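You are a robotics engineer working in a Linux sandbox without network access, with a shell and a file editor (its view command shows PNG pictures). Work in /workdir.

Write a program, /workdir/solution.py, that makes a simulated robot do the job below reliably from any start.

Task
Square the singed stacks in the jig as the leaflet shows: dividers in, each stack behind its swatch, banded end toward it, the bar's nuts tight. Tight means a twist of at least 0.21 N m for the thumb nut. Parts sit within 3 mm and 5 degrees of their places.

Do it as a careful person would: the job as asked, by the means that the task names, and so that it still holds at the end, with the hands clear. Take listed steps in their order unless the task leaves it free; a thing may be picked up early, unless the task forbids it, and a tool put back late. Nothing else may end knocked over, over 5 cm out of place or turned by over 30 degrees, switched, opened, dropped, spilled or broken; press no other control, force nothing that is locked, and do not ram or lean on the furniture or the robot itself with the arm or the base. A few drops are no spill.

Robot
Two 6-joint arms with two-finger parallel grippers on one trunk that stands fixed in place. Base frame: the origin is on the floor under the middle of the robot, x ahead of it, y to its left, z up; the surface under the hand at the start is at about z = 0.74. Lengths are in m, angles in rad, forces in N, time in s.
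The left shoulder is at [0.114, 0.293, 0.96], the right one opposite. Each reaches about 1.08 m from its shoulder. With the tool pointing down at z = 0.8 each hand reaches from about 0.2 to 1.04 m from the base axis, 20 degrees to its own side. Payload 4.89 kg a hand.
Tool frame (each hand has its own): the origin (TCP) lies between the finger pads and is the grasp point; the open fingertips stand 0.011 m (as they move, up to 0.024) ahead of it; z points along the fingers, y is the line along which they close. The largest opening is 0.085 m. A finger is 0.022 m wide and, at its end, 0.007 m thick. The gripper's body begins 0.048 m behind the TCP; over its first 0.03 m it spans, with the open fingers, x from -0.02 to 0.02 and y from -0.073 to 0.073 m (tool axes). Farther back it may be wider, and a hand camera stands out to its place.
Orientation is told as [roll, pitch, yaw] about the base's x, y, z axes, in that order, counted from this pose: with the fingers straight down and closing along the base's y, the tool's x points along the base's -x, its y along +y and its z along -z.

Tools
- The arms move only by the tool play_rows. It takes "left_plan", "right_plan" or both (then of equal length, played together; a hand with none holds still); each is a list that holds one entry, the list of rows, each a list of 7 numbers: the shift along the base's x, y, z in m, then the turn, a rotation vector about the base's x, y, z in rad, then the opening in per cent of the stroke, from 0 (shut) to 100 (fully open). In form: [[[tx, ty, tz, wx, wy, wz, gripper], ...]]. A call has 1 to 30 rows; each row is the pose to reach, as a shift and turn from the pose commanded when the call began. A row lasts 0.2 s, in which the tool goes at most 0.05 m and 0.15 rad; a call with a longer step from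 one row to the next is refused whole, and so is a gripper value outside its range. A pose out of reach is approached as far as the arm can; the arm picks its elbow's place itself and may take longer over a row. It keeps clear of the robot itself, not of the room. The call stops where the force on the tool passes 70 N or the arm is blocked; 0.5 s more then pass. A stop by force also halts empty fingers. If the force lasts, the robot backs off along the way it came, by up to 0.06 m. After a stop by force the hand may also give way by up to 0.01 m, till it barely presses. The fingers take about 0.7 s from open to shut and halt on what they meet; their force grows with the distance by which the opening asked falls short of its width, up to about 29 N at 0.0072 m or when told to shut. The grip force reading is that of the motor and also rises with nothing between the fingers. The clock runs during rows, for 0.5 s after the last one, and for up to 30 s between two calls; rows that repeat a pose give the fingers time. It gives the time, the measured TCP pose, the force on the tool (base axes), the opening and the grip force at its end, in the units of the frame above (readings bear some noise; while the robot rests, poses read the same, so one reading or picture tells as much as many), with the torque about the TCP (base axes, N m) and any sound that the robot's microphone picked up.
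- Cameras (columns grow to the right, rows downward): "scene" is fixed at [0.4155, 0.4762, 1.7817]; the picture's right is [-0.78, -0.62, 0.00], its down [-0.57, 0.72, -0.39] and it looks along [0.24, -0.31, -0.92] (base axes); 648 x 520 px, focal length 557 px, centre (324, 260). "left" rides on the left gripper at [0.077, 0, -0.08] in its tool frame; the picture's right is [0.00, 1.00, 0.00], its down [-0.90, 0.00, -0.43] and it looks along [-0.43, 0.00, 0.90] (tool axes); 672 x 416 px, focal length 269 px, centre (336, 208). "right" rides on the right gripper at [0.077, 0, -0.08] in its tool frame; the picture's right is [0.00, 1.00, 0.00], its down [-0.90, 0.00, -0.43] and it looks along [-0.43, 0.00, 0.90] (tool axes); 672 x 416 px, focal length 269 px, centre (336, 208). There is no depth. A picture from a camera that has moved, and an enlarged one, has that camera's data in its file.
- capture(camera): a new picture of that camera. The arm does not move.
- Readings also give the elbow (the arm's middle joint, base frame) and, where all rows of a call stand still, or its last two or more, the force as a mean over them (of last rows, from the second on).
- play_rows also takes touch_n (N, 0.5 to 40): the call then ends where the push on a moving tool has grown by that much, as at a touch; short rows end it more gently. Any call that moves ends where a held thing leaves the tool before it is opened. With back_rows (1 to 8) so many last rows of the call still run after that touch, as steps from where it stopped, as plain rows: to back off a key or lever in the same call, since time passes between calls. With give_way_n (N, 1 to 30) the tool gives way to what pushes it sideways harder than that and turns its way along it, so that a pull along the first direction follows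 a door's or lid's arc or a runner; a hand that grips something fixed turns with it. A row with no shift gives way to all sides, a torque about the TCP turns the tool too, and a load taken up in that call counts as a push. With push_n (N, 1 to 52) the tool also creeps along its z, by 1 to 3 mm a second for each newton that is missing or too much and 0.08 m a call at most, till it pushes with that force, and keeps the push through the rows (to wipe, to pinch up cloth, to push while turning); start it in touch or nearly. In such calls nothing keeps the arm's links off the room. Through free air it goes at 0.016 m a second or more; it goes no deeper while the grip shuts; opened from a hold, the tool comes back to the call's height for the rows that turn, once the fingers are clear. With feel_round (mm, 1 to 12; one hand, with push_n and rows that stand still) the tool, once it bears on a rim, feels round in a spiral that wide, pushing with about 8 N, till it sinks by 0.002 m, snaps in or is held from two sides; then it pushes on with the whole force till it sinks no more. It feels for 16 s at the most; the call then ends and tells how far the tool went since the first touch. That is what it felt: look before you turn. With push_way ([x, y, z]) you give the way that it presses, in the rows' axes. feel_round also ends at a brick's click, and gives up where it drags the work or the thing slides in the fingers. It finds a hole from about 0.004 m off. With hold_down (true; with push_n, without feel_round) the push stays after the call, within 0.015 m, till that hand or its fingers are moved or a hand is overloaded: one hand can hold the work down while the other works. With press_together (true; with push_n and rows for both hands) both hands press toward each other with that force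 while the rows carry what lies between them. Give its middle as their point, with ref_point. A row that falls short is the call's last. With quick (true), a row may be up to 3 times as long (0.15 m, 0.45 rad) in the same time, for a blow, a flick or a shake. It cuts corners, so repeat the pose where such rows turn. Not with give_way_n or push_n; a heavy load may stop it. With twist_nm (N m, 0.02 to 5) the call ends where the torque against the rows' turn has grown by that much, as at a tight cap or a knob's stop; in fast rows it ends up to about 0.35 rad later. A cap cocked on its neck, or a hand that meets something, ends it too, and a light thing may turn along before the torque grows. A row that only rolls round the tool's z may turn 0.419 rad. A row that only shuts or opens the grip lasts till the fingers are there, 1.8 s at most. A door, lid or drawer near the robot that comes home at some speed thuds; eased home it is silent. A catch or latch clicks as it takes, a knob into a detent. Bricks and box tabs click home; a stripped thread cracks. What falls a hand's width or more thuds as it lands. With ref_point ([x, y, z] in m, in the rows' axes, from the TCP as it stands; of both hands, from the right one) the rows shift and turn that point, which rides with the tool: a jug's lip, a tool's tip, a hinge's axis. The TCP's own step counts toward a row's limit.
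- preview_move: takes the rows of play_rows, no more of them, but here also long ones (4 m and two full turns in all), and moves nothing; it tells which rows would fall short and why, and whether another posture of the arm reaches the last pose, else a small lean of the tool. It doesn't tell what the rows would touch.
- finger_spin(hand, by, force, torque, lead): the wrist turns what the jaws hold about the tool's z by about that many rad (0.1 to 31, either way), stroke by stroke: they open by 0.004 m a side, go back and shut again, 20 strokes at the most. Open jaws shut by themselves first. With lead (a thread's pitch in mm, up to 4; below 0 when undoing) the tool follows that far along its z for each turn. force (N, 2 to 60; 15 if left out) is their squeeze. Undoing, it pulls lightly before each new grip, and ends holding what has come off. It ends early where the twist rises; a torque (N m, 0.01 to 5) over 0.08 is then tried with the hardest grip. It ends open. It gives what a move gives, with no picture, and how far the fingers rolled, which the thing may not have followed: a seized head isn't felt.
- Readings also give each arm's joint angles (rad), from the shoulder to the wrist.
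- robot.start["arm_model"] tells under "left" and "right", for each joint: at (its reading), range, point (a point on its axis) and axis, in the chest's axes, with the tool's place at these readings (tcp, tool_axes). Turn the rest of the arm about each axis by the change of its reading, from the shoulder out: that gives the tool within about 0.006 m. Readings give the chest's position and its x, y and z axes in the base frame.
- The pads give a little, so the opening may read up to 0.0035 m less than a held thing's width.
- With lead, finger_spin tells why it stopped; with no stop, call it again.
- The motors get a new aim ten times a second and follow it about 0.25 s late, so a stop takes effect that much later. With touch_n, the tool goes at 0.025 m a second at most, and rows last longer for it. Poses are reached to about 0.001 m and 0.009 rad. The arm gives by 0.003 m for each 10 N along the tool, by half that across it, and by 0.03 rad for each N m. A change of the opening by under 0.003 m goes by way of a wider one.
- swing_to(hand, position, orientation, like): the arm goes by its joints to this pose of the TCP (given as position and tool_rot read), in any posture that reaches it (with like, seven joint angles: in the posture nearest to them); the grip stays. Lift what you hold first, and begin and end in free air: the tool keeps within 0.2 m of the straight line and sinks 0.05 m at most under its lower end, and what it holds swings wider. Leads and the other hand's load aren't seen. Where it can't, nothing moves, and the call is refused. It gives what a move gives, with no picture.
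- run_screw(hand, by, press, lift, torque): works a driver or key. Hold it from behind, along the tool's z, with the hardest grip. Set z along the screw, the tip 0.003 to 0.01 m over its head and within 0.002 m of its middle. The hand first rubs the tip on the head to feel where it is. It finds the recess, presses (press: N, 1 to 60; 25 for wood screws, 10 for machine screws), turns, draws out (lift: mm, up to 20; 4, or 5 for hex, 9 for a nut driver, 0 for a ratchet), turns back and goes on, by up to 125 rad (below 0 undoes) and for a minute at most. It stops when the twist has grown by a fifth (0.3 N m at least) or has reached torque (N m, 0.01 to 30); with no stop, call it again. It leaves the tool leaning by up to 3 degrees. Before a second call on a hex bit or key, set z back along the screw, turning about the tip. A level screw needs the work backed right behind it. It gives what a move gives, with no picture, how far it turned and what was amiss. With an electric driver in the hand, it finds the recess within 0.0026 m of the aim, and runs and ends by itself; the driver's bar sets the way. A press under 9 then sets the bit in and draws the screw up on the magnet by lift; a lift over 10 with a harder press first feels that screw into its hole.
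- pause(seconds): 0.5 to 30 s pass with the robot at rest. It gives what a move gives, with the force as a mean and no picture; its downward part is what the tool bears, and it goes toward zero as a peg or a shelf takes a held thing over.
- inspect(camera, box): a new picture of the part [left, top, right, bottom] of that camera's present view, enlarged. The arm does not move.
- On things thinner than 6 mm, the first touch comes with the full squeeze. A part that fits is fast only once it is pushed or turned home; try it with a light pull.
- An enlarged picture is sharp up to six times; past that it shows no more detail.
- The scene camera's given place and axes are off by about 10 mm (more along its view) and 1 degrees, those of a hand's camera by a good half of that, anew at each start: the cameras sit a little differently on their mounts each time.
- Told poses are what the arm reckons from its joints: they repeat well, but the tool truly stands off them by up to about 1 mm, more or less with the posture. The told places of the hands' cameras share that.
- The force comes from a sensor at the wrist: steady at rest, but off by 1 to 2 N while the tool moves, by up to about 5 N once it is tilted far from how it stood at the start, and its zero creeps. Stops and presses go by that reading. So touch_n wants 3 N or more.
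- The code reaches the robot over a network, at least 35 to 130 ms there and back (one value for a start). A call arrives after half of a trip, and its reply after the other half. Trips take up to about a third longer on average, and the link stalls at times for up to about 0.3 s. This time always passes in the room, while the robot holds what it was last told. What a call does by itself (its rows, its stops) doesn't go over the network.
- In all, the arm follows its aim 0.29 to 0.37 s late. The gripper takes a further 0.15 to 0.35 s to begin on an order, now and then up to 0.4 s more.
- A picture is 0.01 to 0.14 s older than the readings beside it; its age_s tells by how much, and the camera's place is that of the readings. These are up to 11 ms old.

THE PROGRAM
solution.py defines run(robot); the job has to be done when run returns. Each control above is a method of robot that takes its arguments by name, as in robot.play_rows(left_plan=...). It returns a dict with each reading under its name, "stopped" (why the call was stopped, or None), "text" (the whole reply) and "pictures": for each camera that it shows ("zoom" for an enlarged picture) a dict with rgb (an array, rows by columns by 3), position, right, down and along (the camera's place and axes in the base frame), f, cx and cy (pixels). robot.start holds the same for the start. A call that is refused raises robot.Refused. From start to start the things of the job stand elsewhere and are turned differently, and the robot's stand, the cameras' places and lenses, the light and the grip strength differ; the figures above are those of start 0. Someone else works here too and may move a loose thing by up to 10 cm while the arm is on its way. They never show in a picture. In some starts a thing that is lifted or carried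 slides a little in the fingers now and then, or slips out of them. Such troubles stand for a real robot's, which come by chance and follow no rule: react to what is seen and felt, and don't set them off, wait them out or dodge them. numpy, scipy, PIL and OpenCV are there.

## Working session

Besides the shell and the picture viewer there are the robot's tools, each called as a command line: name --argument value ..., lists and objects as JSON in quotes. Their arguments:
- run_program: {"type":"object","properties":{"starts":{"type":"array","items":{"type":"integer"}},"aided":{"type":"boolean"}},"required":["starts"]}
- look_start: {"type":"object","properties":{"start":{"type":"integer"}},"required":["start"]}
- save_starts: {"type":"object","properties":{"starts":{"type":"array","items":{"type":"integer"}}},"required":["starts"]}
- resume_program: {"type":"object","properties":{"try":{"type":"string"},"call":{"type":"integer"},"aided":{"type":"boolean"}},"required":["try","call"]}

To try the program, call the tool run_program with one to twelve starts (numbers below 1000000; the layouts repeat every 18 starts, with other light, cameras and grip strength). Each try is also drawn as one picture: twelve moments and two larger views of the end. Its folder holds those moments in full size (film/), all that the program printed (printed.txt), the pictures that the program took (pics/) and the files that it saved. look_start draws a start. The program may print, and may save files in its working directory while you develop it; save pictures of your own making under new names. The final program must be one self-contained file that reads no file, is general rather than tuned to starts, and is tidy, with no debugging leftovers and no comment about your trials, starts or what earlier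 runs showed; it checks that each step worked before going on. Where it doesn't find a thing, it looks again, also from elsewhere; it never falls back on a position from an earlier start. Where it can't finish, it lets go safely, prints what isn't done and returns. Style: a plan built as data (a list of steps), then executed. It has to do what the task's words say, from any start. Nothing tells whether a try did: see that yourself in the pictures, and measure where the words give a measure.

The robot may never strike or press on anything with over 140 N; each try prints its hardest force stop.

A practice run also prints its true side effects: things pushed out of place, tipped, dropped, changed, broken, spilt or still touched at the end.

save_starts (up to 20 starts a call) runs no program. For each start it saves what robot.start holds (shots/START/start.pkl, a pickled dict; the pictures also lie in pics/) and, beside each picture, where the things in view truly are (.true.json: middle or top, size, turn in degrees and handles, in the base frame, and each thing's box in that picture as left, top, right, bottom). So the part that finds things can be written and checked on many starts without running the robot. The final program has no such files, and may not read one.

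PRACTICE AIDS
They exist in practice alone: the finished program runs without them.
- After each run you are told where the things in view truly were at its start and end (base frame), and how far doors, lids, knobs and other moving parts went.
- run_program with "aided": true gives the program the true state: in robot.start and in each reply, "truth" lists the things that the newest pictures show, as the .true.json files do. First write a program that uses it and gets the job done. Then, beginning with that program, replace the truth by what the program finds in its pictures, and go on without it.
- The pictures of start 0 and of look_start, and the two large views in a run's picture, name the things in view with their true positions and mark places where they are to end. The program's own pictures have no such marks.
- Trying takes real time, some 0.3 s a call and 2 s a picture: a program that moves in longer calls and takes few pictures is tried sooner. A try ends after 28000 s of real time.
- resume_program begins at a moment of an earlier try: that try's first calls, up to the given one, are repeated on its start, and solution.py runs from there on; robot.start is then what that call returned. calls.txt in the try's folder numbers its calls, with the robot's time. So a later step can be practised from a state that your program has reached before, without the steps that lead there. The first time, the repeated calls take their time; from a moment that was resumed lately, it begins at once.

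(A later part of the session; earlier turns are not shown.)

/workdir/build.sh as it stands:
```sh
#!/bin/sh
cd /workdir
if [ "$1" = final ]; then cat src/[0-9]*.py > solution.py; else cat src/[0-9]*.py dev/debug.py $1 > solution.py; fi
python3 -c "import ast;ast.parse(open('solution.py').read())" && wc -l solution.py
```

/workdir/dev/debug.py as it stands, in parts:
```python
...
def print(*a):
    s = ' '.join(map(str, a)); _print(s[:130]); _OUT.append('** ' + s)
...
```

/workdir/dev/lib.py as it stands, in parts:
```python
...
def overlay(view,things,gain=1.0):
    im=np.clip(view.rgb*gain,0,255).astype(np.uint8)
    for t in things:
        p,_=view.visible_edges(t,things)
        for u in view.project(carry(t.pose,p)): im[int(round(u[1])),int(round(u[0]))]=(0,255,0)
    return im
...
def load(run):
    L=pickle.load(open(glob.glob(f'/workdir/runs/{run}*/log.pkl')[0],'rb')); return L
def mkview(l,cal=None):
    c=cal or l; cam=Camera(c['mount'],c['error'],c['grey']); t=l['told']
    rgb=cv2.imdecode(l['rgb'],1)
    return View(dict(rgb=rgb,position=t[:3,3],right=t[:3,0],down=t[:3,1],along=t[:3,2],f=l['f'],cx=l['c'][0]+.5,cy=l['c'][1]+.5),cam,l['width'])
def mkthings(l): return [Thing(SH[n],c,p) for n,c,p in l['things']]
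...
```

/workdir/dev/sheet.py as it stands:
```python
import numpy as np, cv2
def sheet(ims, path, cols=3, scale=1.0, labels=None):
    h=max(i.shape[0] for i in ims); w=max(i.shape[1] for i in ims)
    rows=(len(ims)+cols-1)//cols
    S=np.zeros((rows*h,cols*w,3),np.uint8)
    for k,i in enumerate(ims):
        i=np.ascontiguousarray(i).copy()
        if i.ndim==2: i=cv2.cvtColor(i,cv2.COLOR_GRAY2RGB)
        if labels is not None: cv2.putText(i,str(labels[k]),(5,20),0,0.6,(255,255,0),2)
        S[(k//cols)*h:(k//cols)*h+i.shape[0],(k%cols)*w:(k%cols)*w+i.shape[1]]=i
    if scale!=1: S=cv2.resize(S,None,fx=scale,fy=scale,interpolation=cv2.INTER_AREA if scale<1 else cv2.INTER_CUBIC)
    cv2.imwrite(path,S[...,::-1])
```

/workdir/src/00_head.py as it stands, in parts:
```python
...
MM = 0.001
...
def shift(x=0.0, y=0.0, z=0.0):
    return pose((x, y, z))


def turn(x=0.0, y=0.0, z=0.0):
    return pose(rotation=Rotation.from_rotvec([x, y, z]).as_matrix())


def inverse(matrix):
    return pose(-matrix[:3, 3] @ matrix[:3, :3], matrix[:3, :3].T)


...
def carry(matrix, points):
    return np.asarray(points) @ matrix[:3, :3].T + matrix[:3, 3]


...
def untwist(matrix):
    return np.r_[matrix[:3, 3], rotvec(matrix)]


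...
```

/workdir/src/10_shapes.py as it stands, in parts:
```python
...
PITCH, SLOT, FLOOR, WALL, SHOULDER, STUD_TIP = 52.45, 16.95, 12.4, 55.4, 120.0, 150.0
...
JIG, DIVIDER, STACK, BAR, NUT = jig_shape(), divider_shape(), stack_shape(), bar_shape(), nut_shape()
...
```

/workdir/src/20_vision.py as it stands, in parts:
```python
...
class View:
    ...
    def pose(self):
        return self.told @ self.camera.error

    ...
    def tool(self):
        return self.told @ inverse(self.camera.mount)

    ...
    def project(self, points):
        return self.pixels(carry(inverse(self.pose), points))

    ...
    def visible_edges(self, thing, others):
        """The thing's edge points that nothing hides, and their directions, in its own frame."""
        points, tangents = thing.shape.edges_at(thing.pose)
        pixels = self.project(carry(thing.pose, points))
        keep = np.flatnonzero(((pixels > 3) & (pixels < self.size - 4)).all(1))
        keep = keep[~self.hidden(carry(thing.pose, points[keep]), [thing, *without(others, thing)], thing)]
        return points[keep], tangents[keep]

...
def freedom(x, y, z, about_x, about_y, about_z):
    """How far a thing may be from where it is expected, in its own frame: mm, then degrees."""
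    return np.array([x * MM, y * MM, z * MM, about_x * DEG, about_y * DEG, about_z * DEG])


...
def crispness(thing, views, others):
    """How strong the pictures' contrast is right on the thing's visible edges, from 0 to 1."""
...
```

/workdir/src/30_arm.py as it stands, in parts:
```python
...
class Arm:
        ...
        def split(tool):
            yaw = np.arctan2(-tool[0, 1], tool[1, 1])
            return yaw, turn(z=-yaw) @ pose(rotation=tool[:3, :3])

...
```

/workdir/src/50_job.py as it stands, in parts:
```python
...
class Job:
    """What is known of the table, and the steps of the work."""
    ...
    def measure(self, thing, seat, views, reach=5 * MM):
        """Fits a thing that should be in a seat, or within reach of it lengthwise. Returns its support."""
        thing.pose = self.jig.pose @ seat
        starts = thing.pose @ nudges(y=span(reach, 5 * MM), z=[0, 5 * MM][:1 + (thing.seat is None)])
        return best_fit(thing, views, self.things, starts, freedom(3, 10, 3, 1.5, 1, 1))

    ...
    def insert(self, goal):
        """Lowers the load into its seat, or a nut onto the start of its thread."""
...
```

```bash
cd /workdir; python3 dev/brief.py 022 -a | cut -c1-220
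```

```text
##### 022_start24
 ** look over the table: resumed
r203  ? red divider 0.62 ? blue stack 0.59 ? brown stack 0.57 ? black stack 0.65
    H brass nut v0-7 0.89[718.2 297.7 747.9]up[-0 0 -100] 0.00[704.4 296 809.1]up[-0 0 100]
    H brass nut v8-10 0.91[718.2 297.6 748.1]up[-0 -0 -100] 0.90[718.3 297.6 748]up[0 -0 -100]
p238 brass nut c=3.5 w=29 tip=[-2 -4 8] lean=35>55 park[552 58.3 763.5]up[50 87 0] |0.82B |0.74B  ?esting 0.1s brass nut 0.28 [552.6 57.8 766.9]up[48 88 -7] ** thumb nuts tight: the brass nut did not stay where it was pu
r261  ? blue stack 0.61 ? brown stack 0.55 ? black stack 0.65
    H brass nut v20-27 0.63[558.4 58.6 763.9]up[1 -100 -0] 0.41[553.9 61.6 766]up[47 -86 21]
    H brass nut v28-30 0.65[558.3 58.6 763.3]up[8 -100 0] 0.60[558.2 58.5 763.4]up[1 -100 0]
p296 brass nut c=1.6 w=29 tip=[0 5 14] lean=30>60 park[592 18.3 756.8]up[0 0 100] |0.81 |1.00  ?esting 0.1s brass nut 0.96 [591.5 18.7 757.1]up[0 0 100]
p318 brass nut c=0.2 w=29 tip=[0 0 4] lean=0>0 seat |0.86 |0.89 => [-0.8 0.5 1.2 -0 -0.1 0] 
p339 brass nut c=0.7 w=29 tip=[0 0 4] lean=0>0 seat |0.95 |0.95 => [-1.2 0.4 1.7 -0.1 -0.1 0]  ** All steps are done. rss 354 cpu 49
```

```bash
cd /workdir; cp -r src bak/src_022; ./build.sh
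```

```text
2186 solution.py
```

run_program --starts '[41,42,43,44,45,46]'

```text
start 41: the program ran to its end; ended at 920 s after 235 calls; force stops 0; side effects: none; picture: runs/023_start41/film.png
truly, at the start (base frame, m): squaring jig middle [0.761, 0.156, 0.815], turned -135.0 degrees; black lining stack middle [0.493, -0.06, 0.802], turned -131.0 degrees; blue lining stack middle [0.869, 0.365, 0.802], turned -146.0 degrees; grey lining stack middle [0.586, 0.049, 0.802], turned 49.0 degrees; brown lining stack middle [0.989, 0.445, 0.802], turned -146.0 degrees; divider middle [1.049, 0.485, 0.784], turned -146.0 degrees; divider middle [0.926, 0.402, 0.784], turned -146.0 degrees; divider middle [0.542, -0.003, 0.784], turned -131.0 degrees; clamp bar middle [0.42, -0.098, 0.756], turned -41.0 degrees; thumb nut middle [0.91, 0.563, 0.757], turned 124.0 degrees; thumb nut middle [0.79, 0.483, 0.757], turned 124.0 degrees; divider board middle [0.493, -0.013, 0.75], turned -131.0 degrees
truly, at the end (base frame, m): squaring jig middle [0.761, 0.156, 0.815], turned -135.0 degrees; black lining stack middle [0.817, 0.211, 0.807], turned -135.0 degrees; blue lining stack middle [0.779, 0.174, 0.807], turned -135.0 degrees; grey lining stack middle [0.742, 0.137, 0.807], turned -135.0 degrees; brown lining stack middle [0.706, 0.1, 0.807], turned -135.0 degrees; divider middle [0.798, 0.192, 0.789], turned -135.0 degrees; divider middle [0.761, 0.156, 0.789], turned -135.0 degrees; divider middle [0.724, 0.118, 0.789], turned -135.0 degrees; clamp bar middle [0.757, 0.158, 0.868], turned 45.0 degrees; thumb nut middle [0.845, 0.246, 0.883], turned 81.0 degrees; thumb nut middle [0.671, 0.071, 0.883], turned 85.0 degrees; divider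 board middle [0.493, -0.013, 0.75], turned -131.0 degrees; squaring leaflet middle [0.975, 0.053, 0.873], turned -133.0 degrees; sandal leaflet middle [0.471, -0.698, 0.983], turned -135.0 degrees
All steps are done.

start 42: the program ran to its end; ended at 1052 s after 283 calls; force stops 0; side effects: none; picture: runs/023_start42/film.png
truly, at the start (base frame, m): squaring jig middle [0.761, 0.156, 0.815], turned -135.0 degrees; black lining stack middle [0.484, -0.065, 0.802], turned -135.0 degrees; blue lining stack middle [0.859, 0.363, 0.802], turned -138.0 degrees; grey lining stack middle [0.585, 0.037, 0.802], turned 45.0 degrees; brown lining stack middle [0.965, 0.461, 0.802], turned -138.0 degrees; divider middle [1.018, 0.509, 0.784], turned -138.0 degrees; divider middle [0.909, 0.409, 0.784], turned -138.0 degrees; divider middle [0.537, -0.011, 0.784], turned -135.0 degrees; clamp bar middle [0.409, -0.098, 0.756], turned -45.0 degrees; thumb nut middle [0.85, 0.562, 0.757], turned -11.0 degrees; thumb nut middle [0.763, 0.468, 0.757], turned 132.0 degrees; divider board middle [0.488, -0.018, 0.75], turned -135.0 degrees; squaring leaflet middle [0.947, -0.05, 0.873], turned -144.0 degrees
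truly, at the end (base frame, m): squaring jig middle [0.761, 0.156, 0.815], turned -135.0 degrees; black lining stack middle [0.817, 0.212, 0.807], turned -135.0 degrees; blue lining stack middle [0.779, 0.175, 0.807], turned -135.0 degrees; grey lining stack middle [0.742, 0.137, 0.807], turned -135.0 degrees; brown lining stack middle [0.706, 0.1, 0.807], turned -135.0 degrees; divider middle [0.798, 0.193, 0.789], turned -135.0 degrees; divider middle [0.761, 0.156, 0.789], turned -135.0 degrees; divider middle [0.724, 0.118, 0.789], turned -135.0 degrees; clamp bar middle [0.758, 0.159, 0.868], turned 45.0 degrees; thumb nut middle [0.671, 0.072, 0.883], turned -24.0 degrees; thumb nut middle [0.845, 0.246, 0.883], turned 129.0 degrees; stack board middle [0.919, 0.459, 0.75], turned -138.0 degrees; squaring leaflet middle [0.947, -0.05, 0.873], turned -144.0 degrees; sandal leaflet middle [0.471, -0.698, 0.983], turned -135.0 degrees
grey stack behind its swatch: the grey stack has slid too far in the fingers
All steps are done.

start 43: the program ran to its end; ended at 922 s after 235 calls; force stops 0; side effects: none; picture: runs/023_start43/film.png
truly, at the start (base frame, m): squaring jig middle [0.763, 0.175, 0.815], turned 137.0 degrees; black lining stack middle [0.468, -0.036, 0.802], turned -135.0 degrees; blue lining stack middle [0.876, 0.378, 0.802], turned -133.0 degrees; grey lining stack middle [0.569, 0.066, 0.802], turned 45.0 degrees; brown lining stack middle [0.975, 0.482, 0.802], turned -133.0 degrees; divider middle [1.024, 0.535, 0.784], turned -133.0 degrees; divider middle [0.922, 0.427, 0.784], turned -133.0 degrees; divider middle [0.521, 0.018, 0.784], turned -135.0 degrees; clamp bar middle [0.393, -0.069, 0.756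], turned -45.0 degrees; thumb nut middle [0.871, 0.58, 0.757], turned 137.0 degrees; thumb nut middle [0.764, 0.46, 0.758], turned 133.0 degrees; divider board middle [0.472, 0.01, 0.75], turned -135.0 degrees
truly, at the end (base frame, m): squaring jig middle [0.76, 0.176, 0.815], turned 137.0 degrees; black lining stack middle [0.818, 0.122, 0.807], turned 137.0 degrees; blue lining stack middle [0.78, 0.158, 0.807], turned 137.0 degrees; grey lining stack middle [0.741, 0.194, 0.807], turned 137.0 degrees; brown lining stack middle [0.703, 0.229, 0.807], turned 137.0 degrees; divider middle [0.799, 0.14, 0.789], turned 137.0 degrees; divider middle [0.761, 0.175, 0.789], turned 137.0 degrees; divider middle [0.722, 0.211, 0.789], turned 137.0 degrees; clamp bar middle [0.763, 0.178, 0.868], turned -43.0 degrees; thumb nut middle [0.853, 0.095, 0.883], turned 96.0 degrees; thumb nut middle [0.673, 0.262, 0.883], turned 101.0 degrees; sandal leaflet middle [0.471, -0.698, 0.983], turned -135.0 degrees; divider board middle [0.472, 0.01, 0.75], turned -135.0 degrees
All steps are done.

start 44: the program ran to its end; ended at 1272 s after 322 calls; force stops 0; side effects: none; picture: runs/023_start44/film.png
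truly, at the start (base frame, m): squaring jig middle [0.761, 0.156, 0.815], turned -135.0 degrees; black lining stack middle [0.487, -0.05, 0.802], turned -133.0 degrees; blue lining stack middle [0.89, 0.365, 0.802], turned -131.0 degrees; grey lining stack middle [0.584, 0.055, 0.802], turned 47.0 degrees; brown lining stack middle [1.009, 0.462, 0.802], turned -150.0 degrees; divider middle [1.033, 0.527, 0.784], turned -131.0 degrees; divider middle [0.935, 0.416, 0.784], turned -131.0 degrees; divider middle [0.538, 0.006, 0.784], turned -133.0 degrees; clamp bar middle [0.447, -0.135, 0.756], turned 141.0 degrees; thumb nut middle [0.894, 0.578, 0.757], turned 38.0 degrees; thumb nut middle [0.797, 0.448, 0.758], turned 87.0 degrees; divider board middle [0.489, -0.003, 0.75], turned -133.0 degrees
truly, at the end (base frame, m): squaring jig middle [0.761, 0.156, 0.815], turned -135.0 degrees; black lining stack middle [0.817, 0.211, 0.807], turned -135.0 degrees; blue lining stack middle [0.779, 0.175, 0.807], turned -135.0 degrees; grey lining stack middle [0.743, 0.138, 0.807], turned -135.0 degrees; brown lining stack middle [0.705, 0.098, 0.807], turned -135.0 degrees; divider middle [0.798, 0.192, 0.789], turned -135.0 degrees; divider middle [0.724, 0.118, 0.789], turned -135.0 degrees; divider middle [0.76, 0.156, 0.789], turned -135.0 degrees; clamp bar middle [0.758, 0.158, 0.868], turned -135.0 degrees; thumb nut middle [0.671, 0.072, 0.883], turned 20.0 degrees; thumb nut middle [0.845, 0.245, 0.883], turned 47.0 degrees; squaring leaflet middle [1.017, 0.067, 0.873], turned -131.0 degrees; stack board middle [0.943, 0.466, 0.75], turned -132.0 degrees; sandal leaflet middle [0.471, -0.698, 0.983], turned -135.0 degrees
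thumb nuts tight: the brass nut sits askew in the fingers
All steps are done.

start 45: the program ran to its end; ended at 1387 s after 421 calls; force stops 0; side effects: none; picture: runs/023_start45/film.png
truly, at the start (base frame, m): squaring jig middle [0.761, 0.226, 0.815], turned -135.0 degrees; black lining stack middle [0.488, 0.033, 0.802], turned -134.0 degrees; blue lining stack middle [0.852, 0.42, 0.802], turned -138.0 degrees; grey lining stack middle [0.563, 0.13, 0.802], turned 53.0 degrees; brown lining stack middle [0.959, 0.517, 0.802], turned -138.0 degrees; divider middle [1.013, 0.565, 0.784], turned -138.0 degrees; divider middle [0.902, 0.466, 0.784], turned -138.0 degrees; divider middle [0.523, 0.075, 0.784], turned -127.0 degrees; clamp bar middle [0.408, -0.029, 0.756], turned -37.0 degrees; thumb nut middle [0.864, 0.622, 0.757], turned 132.0 degrees; thumb nut middle [0.746, 0.54, 0.758], turned 128.0 degrees; divider board middle [0.475, 0.061, 0.75], turned -127.0 degrees; squaring leaflet middle [0.884, -0.036, 0.873], turned -134.0 degrees
truly, at the end (base frame, m): squaring jig middle [0.759, 0.228, 0.815], turned -134.0 degrees; black lining stack middle [0.815, 0.284, 0.807], turned -134.0 degrees; blue lining stack middle [0.778, 0.247, 0.807], turned -134.0 degrees; grey lining stack middle [0.74, 0.21, 0.807], turned -134.0 degrees; brown lining stack middle [0.705, 0.17, 0.807], turned -134.0 degrees; divider middle [0.759, 0.227, 0.789], turned -134.0 degrees; divider middle [0.796, 0.265, 0.789], turned -134.0 degrees; divider middle [0.723, 0.189, 0.789], turned -134.0 degrees; clamp bar middle [0.757, 0.23, 0.868], turned 46.0 degrees; thumb nut middle [0.842, 0.319, 0.883], turned 81.0 degrees; thumb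 nut middle [0.671, 0.142, 0.883], turned 111.0 degrees; sandal leaflet middle [0.471, -0.627, 0.983], turned -135.0 degrees; squaring leaflet middle [0.884, -0.036, 0.873], turned -134.0 degrees; divider board middle [0.475, 0.061, 0.75], turned -127.0 degrees
dividers into their slots: the red divider does not sit as it should
dividers into their slots: the red divider does not sit as it should
thumb nuts tight: the fingers did not close on the brass nut as they should
All steps are done.

start 46: the program ran to its end; ended at 2124 s after 713 calls; force stops 0; side effects: none; picture: runs/023_start46/film.png
truly, at the start (base frame, m): squaring jig middle [0.796, 0.12, 0.815], turned -135.0 degrees; black lining stack middle [0.524, -0.063, 0.802], turned 55.0 degrees; blue lining stack middle [0.889, 0.321, 0.802], turned -133.0 degrees; grey lining stack middle [0.609, 0.015, 0.802], turned 55.0 degrees; brown lining stack middle [0.987, 0.426, 0.802], turned -133.0 degrees; divider middle [1.037, 0.479, 0.784], turned -133.0 degrees; divider middle [0.936, 0.37, 0.784], turned -133.0 degrees; divider middle [0.569, -0.041, 0.784], turned -125.0 degrees; clamp bar middle [0.457, -0.147, 0.756], turned -35.0 degrees; thumb nut middle [0.884, 0.523, 0.757], turned 137.0 degrees; thumb nut middle [0.785, 0.418, 0.757], turned 137.0 degrees; divider board middle [0.522, -0.056, 0.75], turned -125.0 degrees
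truly, at the end (base frame, m): squaring jig middle [0.796, 0.12, 0.815], turned -135.0 degrees; black lining stack middle [0.853, 0.177, 0.807], turned -135.0 degrees; blue lining stack middle [0.815, 0.139, 0.807], turned -135.0 degrees; grey lining stack middle [0.778, 0.103, 0.807], turned -135.0 degrees; brown lining stack middle [0.74, 0.064, 0.807], turned -135.0 degrees; divider middle [0.844, 0.147, 0.789], turned -135.0 degrees; divider middle [0.76, 0.083, 0.789], turned -135.0 degrees; divider middle [0.796, 0.12, 0.789], turned 45.0 degrees; clamp bar middle [0.457, -0.147, 0.756], turned -35.0 degrees; thumb nut middle [0.884, 0.523, 0.757], turned 137.0 degrees; thumb nut middle [0.785, 0.418, 0.757], turned 137.0 degrees; squaring leaflet middle [0.968, -0.036, 0.873], turned -133.0 degrees; divider board middle [0.522, -0.056, 0.75], turned -125.0 degrees; sandal leaflet middle [0.507, -0.733, 0.983], turned -135.0 degrees
dividers flush: a red divider cannot be pushed flush
dividers flush: a red divider cannot be pushed flush
dividers flush: a red divider cannot be pushed flush
dividers flush: a red divider cannot be pushed flush
dividers flush: a red divider cannot be pushed flush
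dividers flush: a red divider cannot be pushed flush
dividers flush: a red divider cannot be pushed flush
dividers flush: a red divider cannot be pushed flush
dividers flush: a red divider cannot be pushed flush
dividers flush: a red divider cannot be pushed flush
dividers flush: a red divider cannot be pushed flush
dividers flush: a red divider cannot be pushed flush
dividers flush: a red divider cannot be pushed flush
dividers flush: a red divider cannot be pushed flush
dividers flush: a red divider cannot be pushed flush
dividers flush: a red divider cannot be pushed flush
Not done: dividers flush; clamp bar onto the studs; thumb nuts tight
```

```bash
cd /workdir; python3 dev/brief.py 023 | grep -v "^    H" | cut -c1-220
```

```text
##### 023_start41
p207 brass nut c=0.2 w=29 tip=[0 0 4] lean=0>0 seat |0.98 |0.93 => [-0.2 0.1 0.4 -0.2 -0.1 -0]  ** All steps are done. rss 340 cpu 113
##### 023_start42
p143 grey stack c=2.8 w=32 tip=[0 -6 73] lean=0>0 seat |0.57B[-4.5 -0.5 -17.4 -0.1 8.2 -0]  ** grey stack behind its swatch: the grey stack has slid too far in the fingers
r152 |0.72B |0.56B[4.4 -0.3 0 -0.2 -2.2 0.2] |0.58B[4.4 -0.1 0 -0.3 -2.3 0.1]  ? wooden jig 0.65 ? blue stack 0.59 ? brown stack 0.65
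p257 brass nut c=2.0 w=29 tip=[0 0 4] lean=0>0 seat |0.91 |0.89 => [-0.7 0.3 0.7 -0.2 -0 -0]  ** All steps are done. rss 393 cpu 146
##### 023_start43
p208 brass nut c=0.2 w=29 tip=[0 0 4] lean=0>0 seat |0.93 |0.93 => [0.4 -0.3 0.6 -0 -0.1 -0]  ** All steps are done. rss 338 cpu 112
##### 023_start44
p208 brass nut c=0.2 w=29 tip=[0 0 4] lean=0>0 seat |0.86B[6.5 -0.3 1.8 -0 0.1 0] |0.89[7.3 -0.4 0.8 -0 0.1 -0] |0.82B[7.1 -0.4 1.3 -0 -0.5 -0]  ** thumb nuts tight: the brass nut sits askew in the fingers
r221 |0.89[7 -0.4 1.2 -0 -0.5 -0] |0.80[6.5 -0.4 1.9 -0 -0.5 -0]  ? red divider 0.62 ? brass nut 0.48 ? brass nut 0.48
p296 brass nut c=0.7 w=29 tip=[0 0 4] lean=0>0 seat |0.91 |0.92 => [-0.1 0.3 1.2 -0.1 -0 0]  ** All steps are done. rss 394 cpu 154
##### 023_start45
p24 red divider c=3.1 w=16 tip=[0 0 49] lean=30>30 seat |0.94 |0.96[-3.4 -0.2 1.6 -0.1 0.2 -0.1] |0.96[-3.3 -0.2 1.6 -0.1 0.2 -0.1] => [1.1 5.3 0.3 -0.2 -1.2 0] => [0 5.6 1.4 -0.1 -0.2 -0.1]  ** dividers into their slots
r52 
p80 red divider c=0.7 w=16 tip=[0 24 32] lean=0>0 seat |0.75B[-2.6 -0.2 21 -0 0.8 -0.1] |0.76B[-1.2 -0.2 21 -0 0.9 -0.1] |0.76B[-0.8 -0.2 21 -0 0.9 -0.1] => [1.6 2.6 0.4 -0.2 -1.3 -0] => [0.4 2.8 1.2 -0.1 -0.1 -0.1]  ** 
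r106 
p340 brass nut c=0.7 w=29 tip=[0 0 4] lean=0>0 seat  ** thumb nuts tight: the fingers did not close on the brass nut as they should
r349  ? red divider 0.65 ? red divider 0.46 ? red divider 0.66 ? blue stack 0.42 ? black stack 0.35 ? grey stack 0.55 ? steel bar 0.63
p391 brass nut c=0.7 w=29 tip=[0 0 4] lean=0>0 seat |1.00 |1.00 => [-0.2 -0.2 0.5 0.3 0.1 -0]  ** All steps are done. rss 390 cpu 195
##### 023_start46
p155 grey stack c=1.9 w=32 tip=[0 -6 78] lean=0>0 seat |0.74B |0.76B |0.78B => [-0.6 -0.4 1.3 0.2 0.1 -0.4]  ** dividers flush: a red divider cannot be pushed flush
r183  ? wooden jig 0.61 ? black stack 0.62
r218  ? wooden jig 0.64 ? black stack 0.62
r253  ? wooden jig 0.63 ? black stack 0.62
r288  ? wooden jig 0.65 ? black stack 0.65
r323  ? wooden jig 0.60 ? black stack 0.64
r358  ? wooden jig 0.66 ? black stack 0.64
r393  ? wooden jig 0.65 ? black stack 0.62
r428  ? wooden jig 0.62 ? black stack 0.64
r463  ? wooden jig 0.65 ? black stack 0.65
r498  ? black stack 0.64
r533  ? wooden jig 0.66 ? brown stack 0.66
r568  ? wooden jig 0.65 ? blue stack 0.65 ? black stack 0.65
r603  ? wooden jig 0.64 ? black stack 0.62
r638  ? wooden jig 0.66 ? black stack 0.64
r673  ? wooden jig 0.64
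```

```bash
cd /workdir; python3 dev/brief.py 023_start46 -a | sed -n 2,8p | cut -c1-260; sq() { sed 's/stopped in row/row/; s/(left hand): //; s/  */ /g; s/the force on the tool changed.*/TOUCH/; s/play l//' | cut -c1-150; }; grep -n "== plan at call 155" -A90 runs/023_start46/log.txt | sed -n '/misfit/,/flush/p' | sq | head -20; python3 - <<'E'
import sys; sys.path.insert(0,'/workdir/dev')
from lib import *
A=pickle.load(open('/workdir/runs/023_start46/states.pkl','rb'))
for k in sorted(x for x in A if x!='first')[:9]:
    S=A[k]; J=S['things'][0][2]; print(k,S['pics'],[(untwist(inverse(J@s)@p)[:3]*1e3).round(1).tolist() for n,c,p,s in S['things'] if n=='divider' and s is not None])
E
```

```text
p24 red divider c=3.1 w=16 tip=[0 0 49] lean=30>30 seat |0.78B[3.4 0.1 11.7 0.4 -1.2 0.7] |0.78B[22.3 0.5 6.5 0.3 -1.5 0.5] |0.80B[23.1 0.5 5.9 0.3 -1.5 0.5] => [-0.4 -2.2 0.6 -0.1 0.4 0.2] 
p46 red divider c=2.6 w=16 tip=[0 -62 33] lean=10>10 seat |1.00 |0.96 |0.98 => [0.7 -0.1 0 0 -0.7 0] 
p68 red divider c=6.1 w=16 tip=[0 -76 38] lean=10>10 seat |0.96 |1.00 => [-0.5 0.2 0.9 0.2 0.5 0] 
p88 blue stack c=1.0 w=32 tip=[0 -6 78] lean=0>0 seat |0.89 |0.91 => [-1.1 -0.6 0.9 -0.2 0.8 0.4] 
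p108 black stack c=2.7 w=32 tip=[0 -22 77] lean=10>10 seat |0.88 |0.85 => [-1.7 0.5 0.9 0.7 0.5 0.4] 
p127 brown stack c=2.0 w=32 tip=[0 -22 77] lean=10>10 seat |0.89 |0.90 |0.89 => [-0.9 4.2 7.2 -0.2 0.3 -0.2] => [0.1 -0.4 1.1 -0.1 0.2 -0.4] 
p155 grey stack c=1.9 w=32 tip=[0 -6 78] lean=0>0 seat |0.74B |0.76B |0.78B => [-0.6 -0.4 1.3 0.2 0.1 -0.4]  ** dividers flush: a red divider cannot be pushed flush
281- misfit grey stack [-0.6 -0.4 1.3 0.2 0.1 -0.4]
282- [176] t=470  [30] p=[ 816.4 157.3 1047.3] w=85.2 F=[-0.3 0.1 -0.3] T=[-2. -5. 1.] 
283- [177] t=474  [16] p=[ 826.9 191.9 1059.9] w=85.2 F=[ 0.2 0.4 -0.1] T=[-6. 2. 1.] 
284- [178] pic 53
285- [179] t=479  [22] p=[ 773.7 129.9 1060.5] w=85.2 F=[0.7 0. 0.7] T=[1. 7. 2.] 
286- [180] pic 54
287- [181] t=484  [22] p=[ 770.7 48.5 1060. ] w=85.2 F=[-0.1 0.8 0. ] T=[-11. -2. -1.] 
288- [182] pic 55
289- fit wooden jig v[53, 54, 55] sup=0.80 tint=1.00 d=[ 0.2 -0.2 -0.5 -0.1 0. -0.1]
290- best_fit 1.2s red divider v[53, 54, 55] sup=0.86 crisp=0.91
291- best_fit 1.2s red divider v[53, 54, 55] sup=0.77 crisp=0.86
292- best_fit 1.2s red divider v[53, 54, 55] sup=0.89 crisp=0.85
293-** dividers flush: a red divider cannot be pushed flush
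24 11 []
46 17 [[-0.4, -2.2, 0.6]]
68 23 [[0.7, -0.1, 0.0], [-0.5, -2.2, 0.3]]
88 28 [[-0.5, 0.2, 0.9], [0.7, -0.1, -0.2], [-0.5, -2.2, 0.2]]
108 33 [[-0.3, 0.4, 0.9], [0.5, -0.4, -0.3], [-0.7, -2.4, 0.3]]
127 38 [[-0.5, 0.1, 0.9], [0.7, -0.1, -0.2], [-0.5, -2.1, 0.1]]
155 47 [[-0.5, 0.4, 1.6], [0.7, -0.3, 0.6], [-0.5, -2.4, 0.9]]
183 56 [[0.0, 0.0, 0.0], [0.0, 0.0, 0.0], [0.3, -14.1, 1.1]]
218 70 [[0.0, 0.0, 0.0], [0.0, 0.0, 0.0], [0.6, -14.3, 0.9]]
```

```bash
cd /workdir/dev; cat > t22.py <<'E'
from lib import *
ims=[]
for run,ids in [(a.split(':')[0],eval(a.split(':')[1])) for a in sys.argv[1:]]:
    L=load(run)
    for i in ids:
        v=mkview(L[i]); th=mkthings(L[i]); im=np.clip(v.rgb*1.3,0,255).astype(np.uint8)
        if L[i]['held']:
            t=th[L[i]['held']]
            for ih,col in ((L[i]['in_hand'],(0,255,0)),(L[i+1]['in_hand'],(0,255,255))):
                t.pose=v.tool@ih; p,_=v.visible_edges(t,th)
                for u in v.project(carry(t.pose,p)): im[int(round(u[1])),int(round(u[0]))]=col
        else: im=overlay(v,mkthings(L[i+1]),1.3)
        ims.append(im[:,136:536])
sheet(ims,'/workdir/tmp/a.png',cols=4,scale=1)
E
python3 t22.py 023_start46:11,12,13,15 023_start45:12,13,30,31; grep -n "== plan at call 24" -A22 ../runs/023_start46/log.txt | sed 's/stopped in row/row/; s/(left hand): //; s/  */ /g; s/the force on the tool changed.*/TOUCH/; s/play l//' | cut -c1-150 | sed -n 5,18p
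```

```text
40- [26] pic 11
41- fit red divider v[11] sup=0.93 tint=1.00 d=[-0.4 -1.9 0.1 0.1 0. -0.1]
42- [27] t=102  [3] p=[1029.6 486. 884.8] w=24.8 F=[-0.6 -0.3 -0.7] T=[ 0. -9. 3.] 
43- [28] t=103  [4] p=[1029.6 486. 884.9] w=24.8 F=[-0.4 -0.1 -0.6] T=[-3. -6. 0.] 
44- [29] t=107  [14] {'touch_n': 6} p=[1029.4 486. 818. ] w=24.8 F=[-0.8 0.3 -0.1] T=[ -6. -10. 2.] 
45- [30] t=109  [4] p=[1029.3 485.9 818.1] w=16.0 F=[-0.3 -0.3 0.3] T=[-8. 2. -1.] 
46- [31] t=111  [8] {'touch_n': 12} p=[1029.5 485.7 853.5] w=16.0 F=[ 0. -0.1 -2. ] T=[-3. -1. 0.] 
47- [32] pic 12
48- fit red divider v[12] sup=0.17 tint=0.94 d=[ 0.3 -0.6 -0.1 -0.4 0. 0.3]
49- best_fit 1.5s red divider v[12] sup=0.78 crisp=0.79
50- load slid [ 3.4 0.1 11.7 0.4 -1.2 0.7] jigsup=0.50
51- route 0.5s n=85
52- [33] t=120  [30] p=[822. 275.9 953.1] w=16.0 F=[ 0. -1.2 -1.4] T=[14. 1. 0.] 
53- [34] t=125  [22] p=[823.2 168.9 886.1] w=16.0 F=[-0.4 -0.6 -1.1] T=[ 8. -2. 5.] 
```

View /workdir/tmp/a.png

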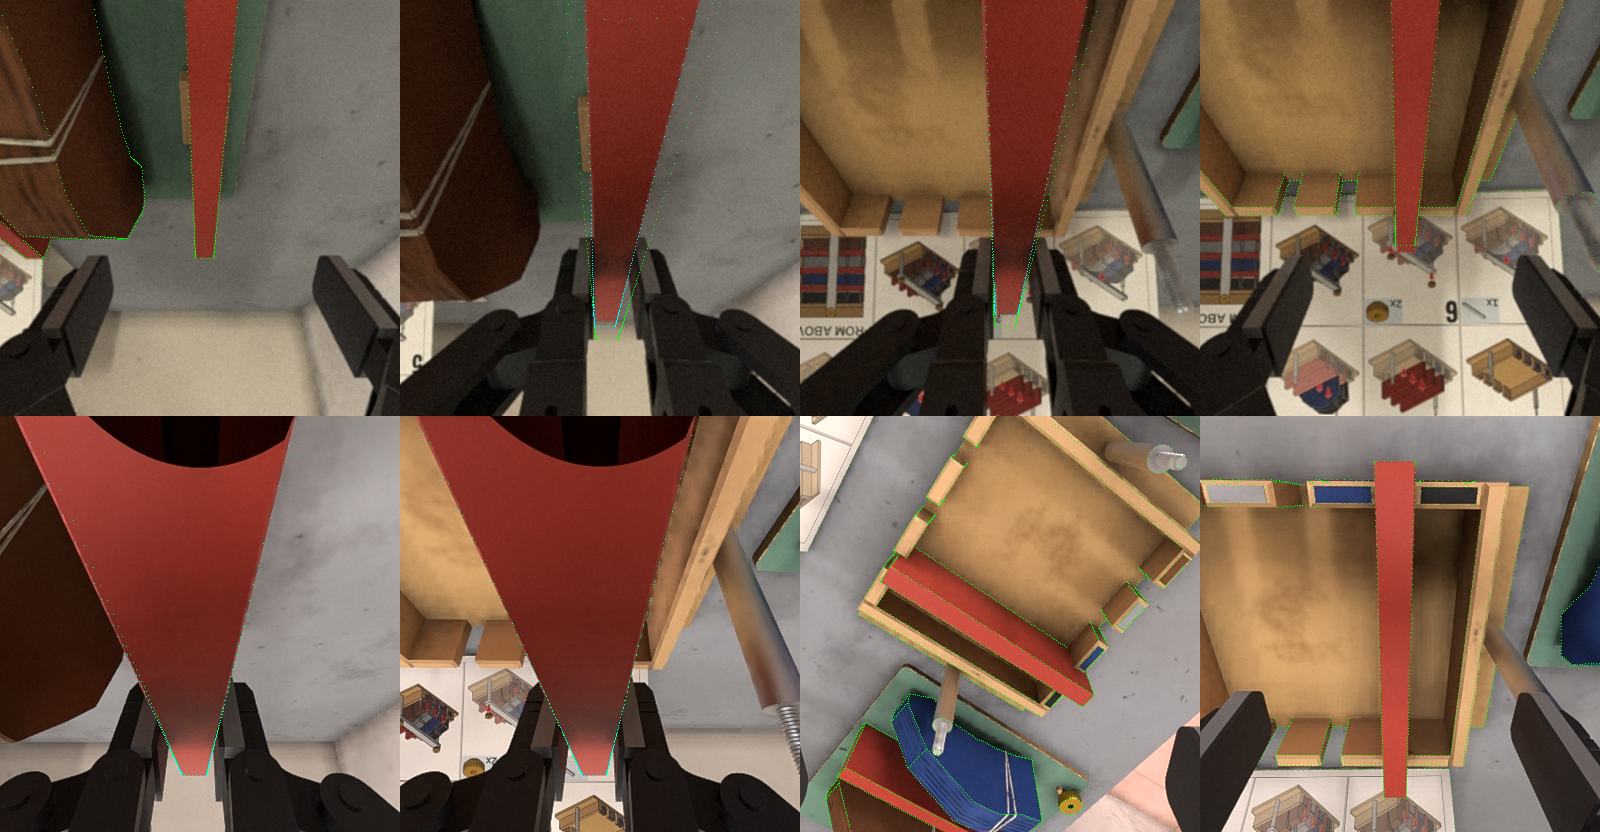

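```bash
cd /workdir/dev; cat > t23.py <<'E'
from lib import *
L=load('023_start46'); th=mkthings(L[17]); jig=th[0]
d=[t for t in th if t.shape is DIVIDER and abs((inverse(jig.pose)@t.pose)[:2,3]).max()<0.06][0]; rel=inverse(jig.pose)@d.pose
seat=shift(-PITCH*MM,0,FLOOR*MM)@turn(z=np.pi*(rel[0,0]<0)); d.seat=seat; k=th.index(d)
for ids in ((15,),(16,),(15,16),(21,22),(26,27),(31,32),(36,37),(41,42),(43,44,45),(51,52)):
    job=Job.__new__(Job); job.things=mkthings(L[ids[-1]+1]); job.jig=job.things[0]; t=job.things[k]; t.seat=seat; V=[mkview(L[i]) for i in ids]
    s=job.measure(t,seat,V,25*MM); print(ids,round(s,2),round(crispness(t,V,job.things),2),untwist(inverse(job.jig.pose@seat)@t.pose)/freedom(1,1,1,1,1,1))
E
python3 t23.py; cd ..; python3 dev/brief.py 023_start44 | grep -A3 "^r221" | cut -c1-130; python3 dev/brief.py 023_start42 | grep -A3 "^r152" | cut -c1-130;  python3 dev/brief.py 023_start45 | grep -A2 "^r349" | cut -c1-130
```

```text
(15,) 0.84 0.78 [ -0.27 -14.31   0.4   -0.23   0.31   0.14]
(16,) 0.88 0.78 [-0.69 -1.72  0.71  0.41  0.59  0.35]
(15, 16) 0.9 0.77 [ -0.56 -13.13   0.89  -0.26   0.58   0.19]
(21, 22) 0.89 0.79 [  0.76 -14.45   1.02  -0.03  -0.64  -0.12]
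(26, 27) 0.9 0.85 [  0.28 -14.41   0.78  -0.05  -0.28   0.03]
(31, 32) 0.88 0.73 [  0.06 -13.84   0.88  -0.08  -0.12   0.17]
(36, 37) 0.77 0.82 [ -0.05 -13.19  -1.56  -0.09  -0.32   0.21]
(41, 42) 0.89 0.86 [  1.17 -14.3    0.54  -0.23  -0.59  -0.16]
(43, 44, 45) 0.87 0.87 [ -1.22 -13.82   1.06   0.49   1.06   0.24]
(51, 52) 0.92 0.91 [  0.67 -14.52   0.7   -0.19  -0.41  -0.12]
r221 |0.89[7 -0.4 1.2 -0 -0.5 -0] |0.80[6.5 -0.4 1.9 -0 -0.5 -0]  ? red divider 0.62 ? brass nut 0.48 ? brass nut 0.48
    H brass nut v70-77 0.90[800.3 449.4 756.7]up[-0 -0 100] 0.90[800.3 449.4 756.8]up[0 0 100]
    H brass nut v78-80 1.00[800.3 449 757.5]up[-0 0 100] 0.97[800.3 449 757.5]up[-0 0 100]
    H brass nut v70-77 0.86[893.2 578.1 757.7]up[-0 -0 100] 0.85[893.2 578.1 757.7]up[0 -0 100]
r152 |0.72B |0.56B[4.4 -0.3 0 -0.2 -2.2 0.2] |0.58B[4.4 -0.1 0 -0.3 -2.3 0.1]  ? wooden jig 0.65 ? blue stack 0.59 ? brown stack 0
    H grey stack v47-54 0.79[582.3 38.3 802.2]up[0 -0 100] 0.79[582.3 38.3 802.2]up[0 -0 100] 0.54[581.4 36.4 797.7]up[0 5 100]
    H grey stack v55-57 0.78[582.4 38.2 802.5]up[0 -0 100] 0.78[582.4 38.2 802.5]up[0 -0 100]
p257 brass nut c=2.0 w=29 tip=[0 0 4] lean=0>0 seat |0.91 |0.89 => [-0.7 0.3 0.7 -0.2 -0 -0]  ** All steps are done. rss 393 cpu 1
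r349  ? red divider 0.65 ? red divider 0.46 ? red divider 0.66 ? blue stack 0.42 ? black stack 0.35 ? grey stack 0.55 ? steel bar 
    H brass nut v111-118 0.88[829.9 578.2 757]up[0 0 100] 0.00[748.2 539.2 755]up[-0 -0 100]
    H brass nut v119-121 0.78[830.4 578.1 757]up[0 0 100] 0.77[830.4 578.1 757]up[0 0 100]
```

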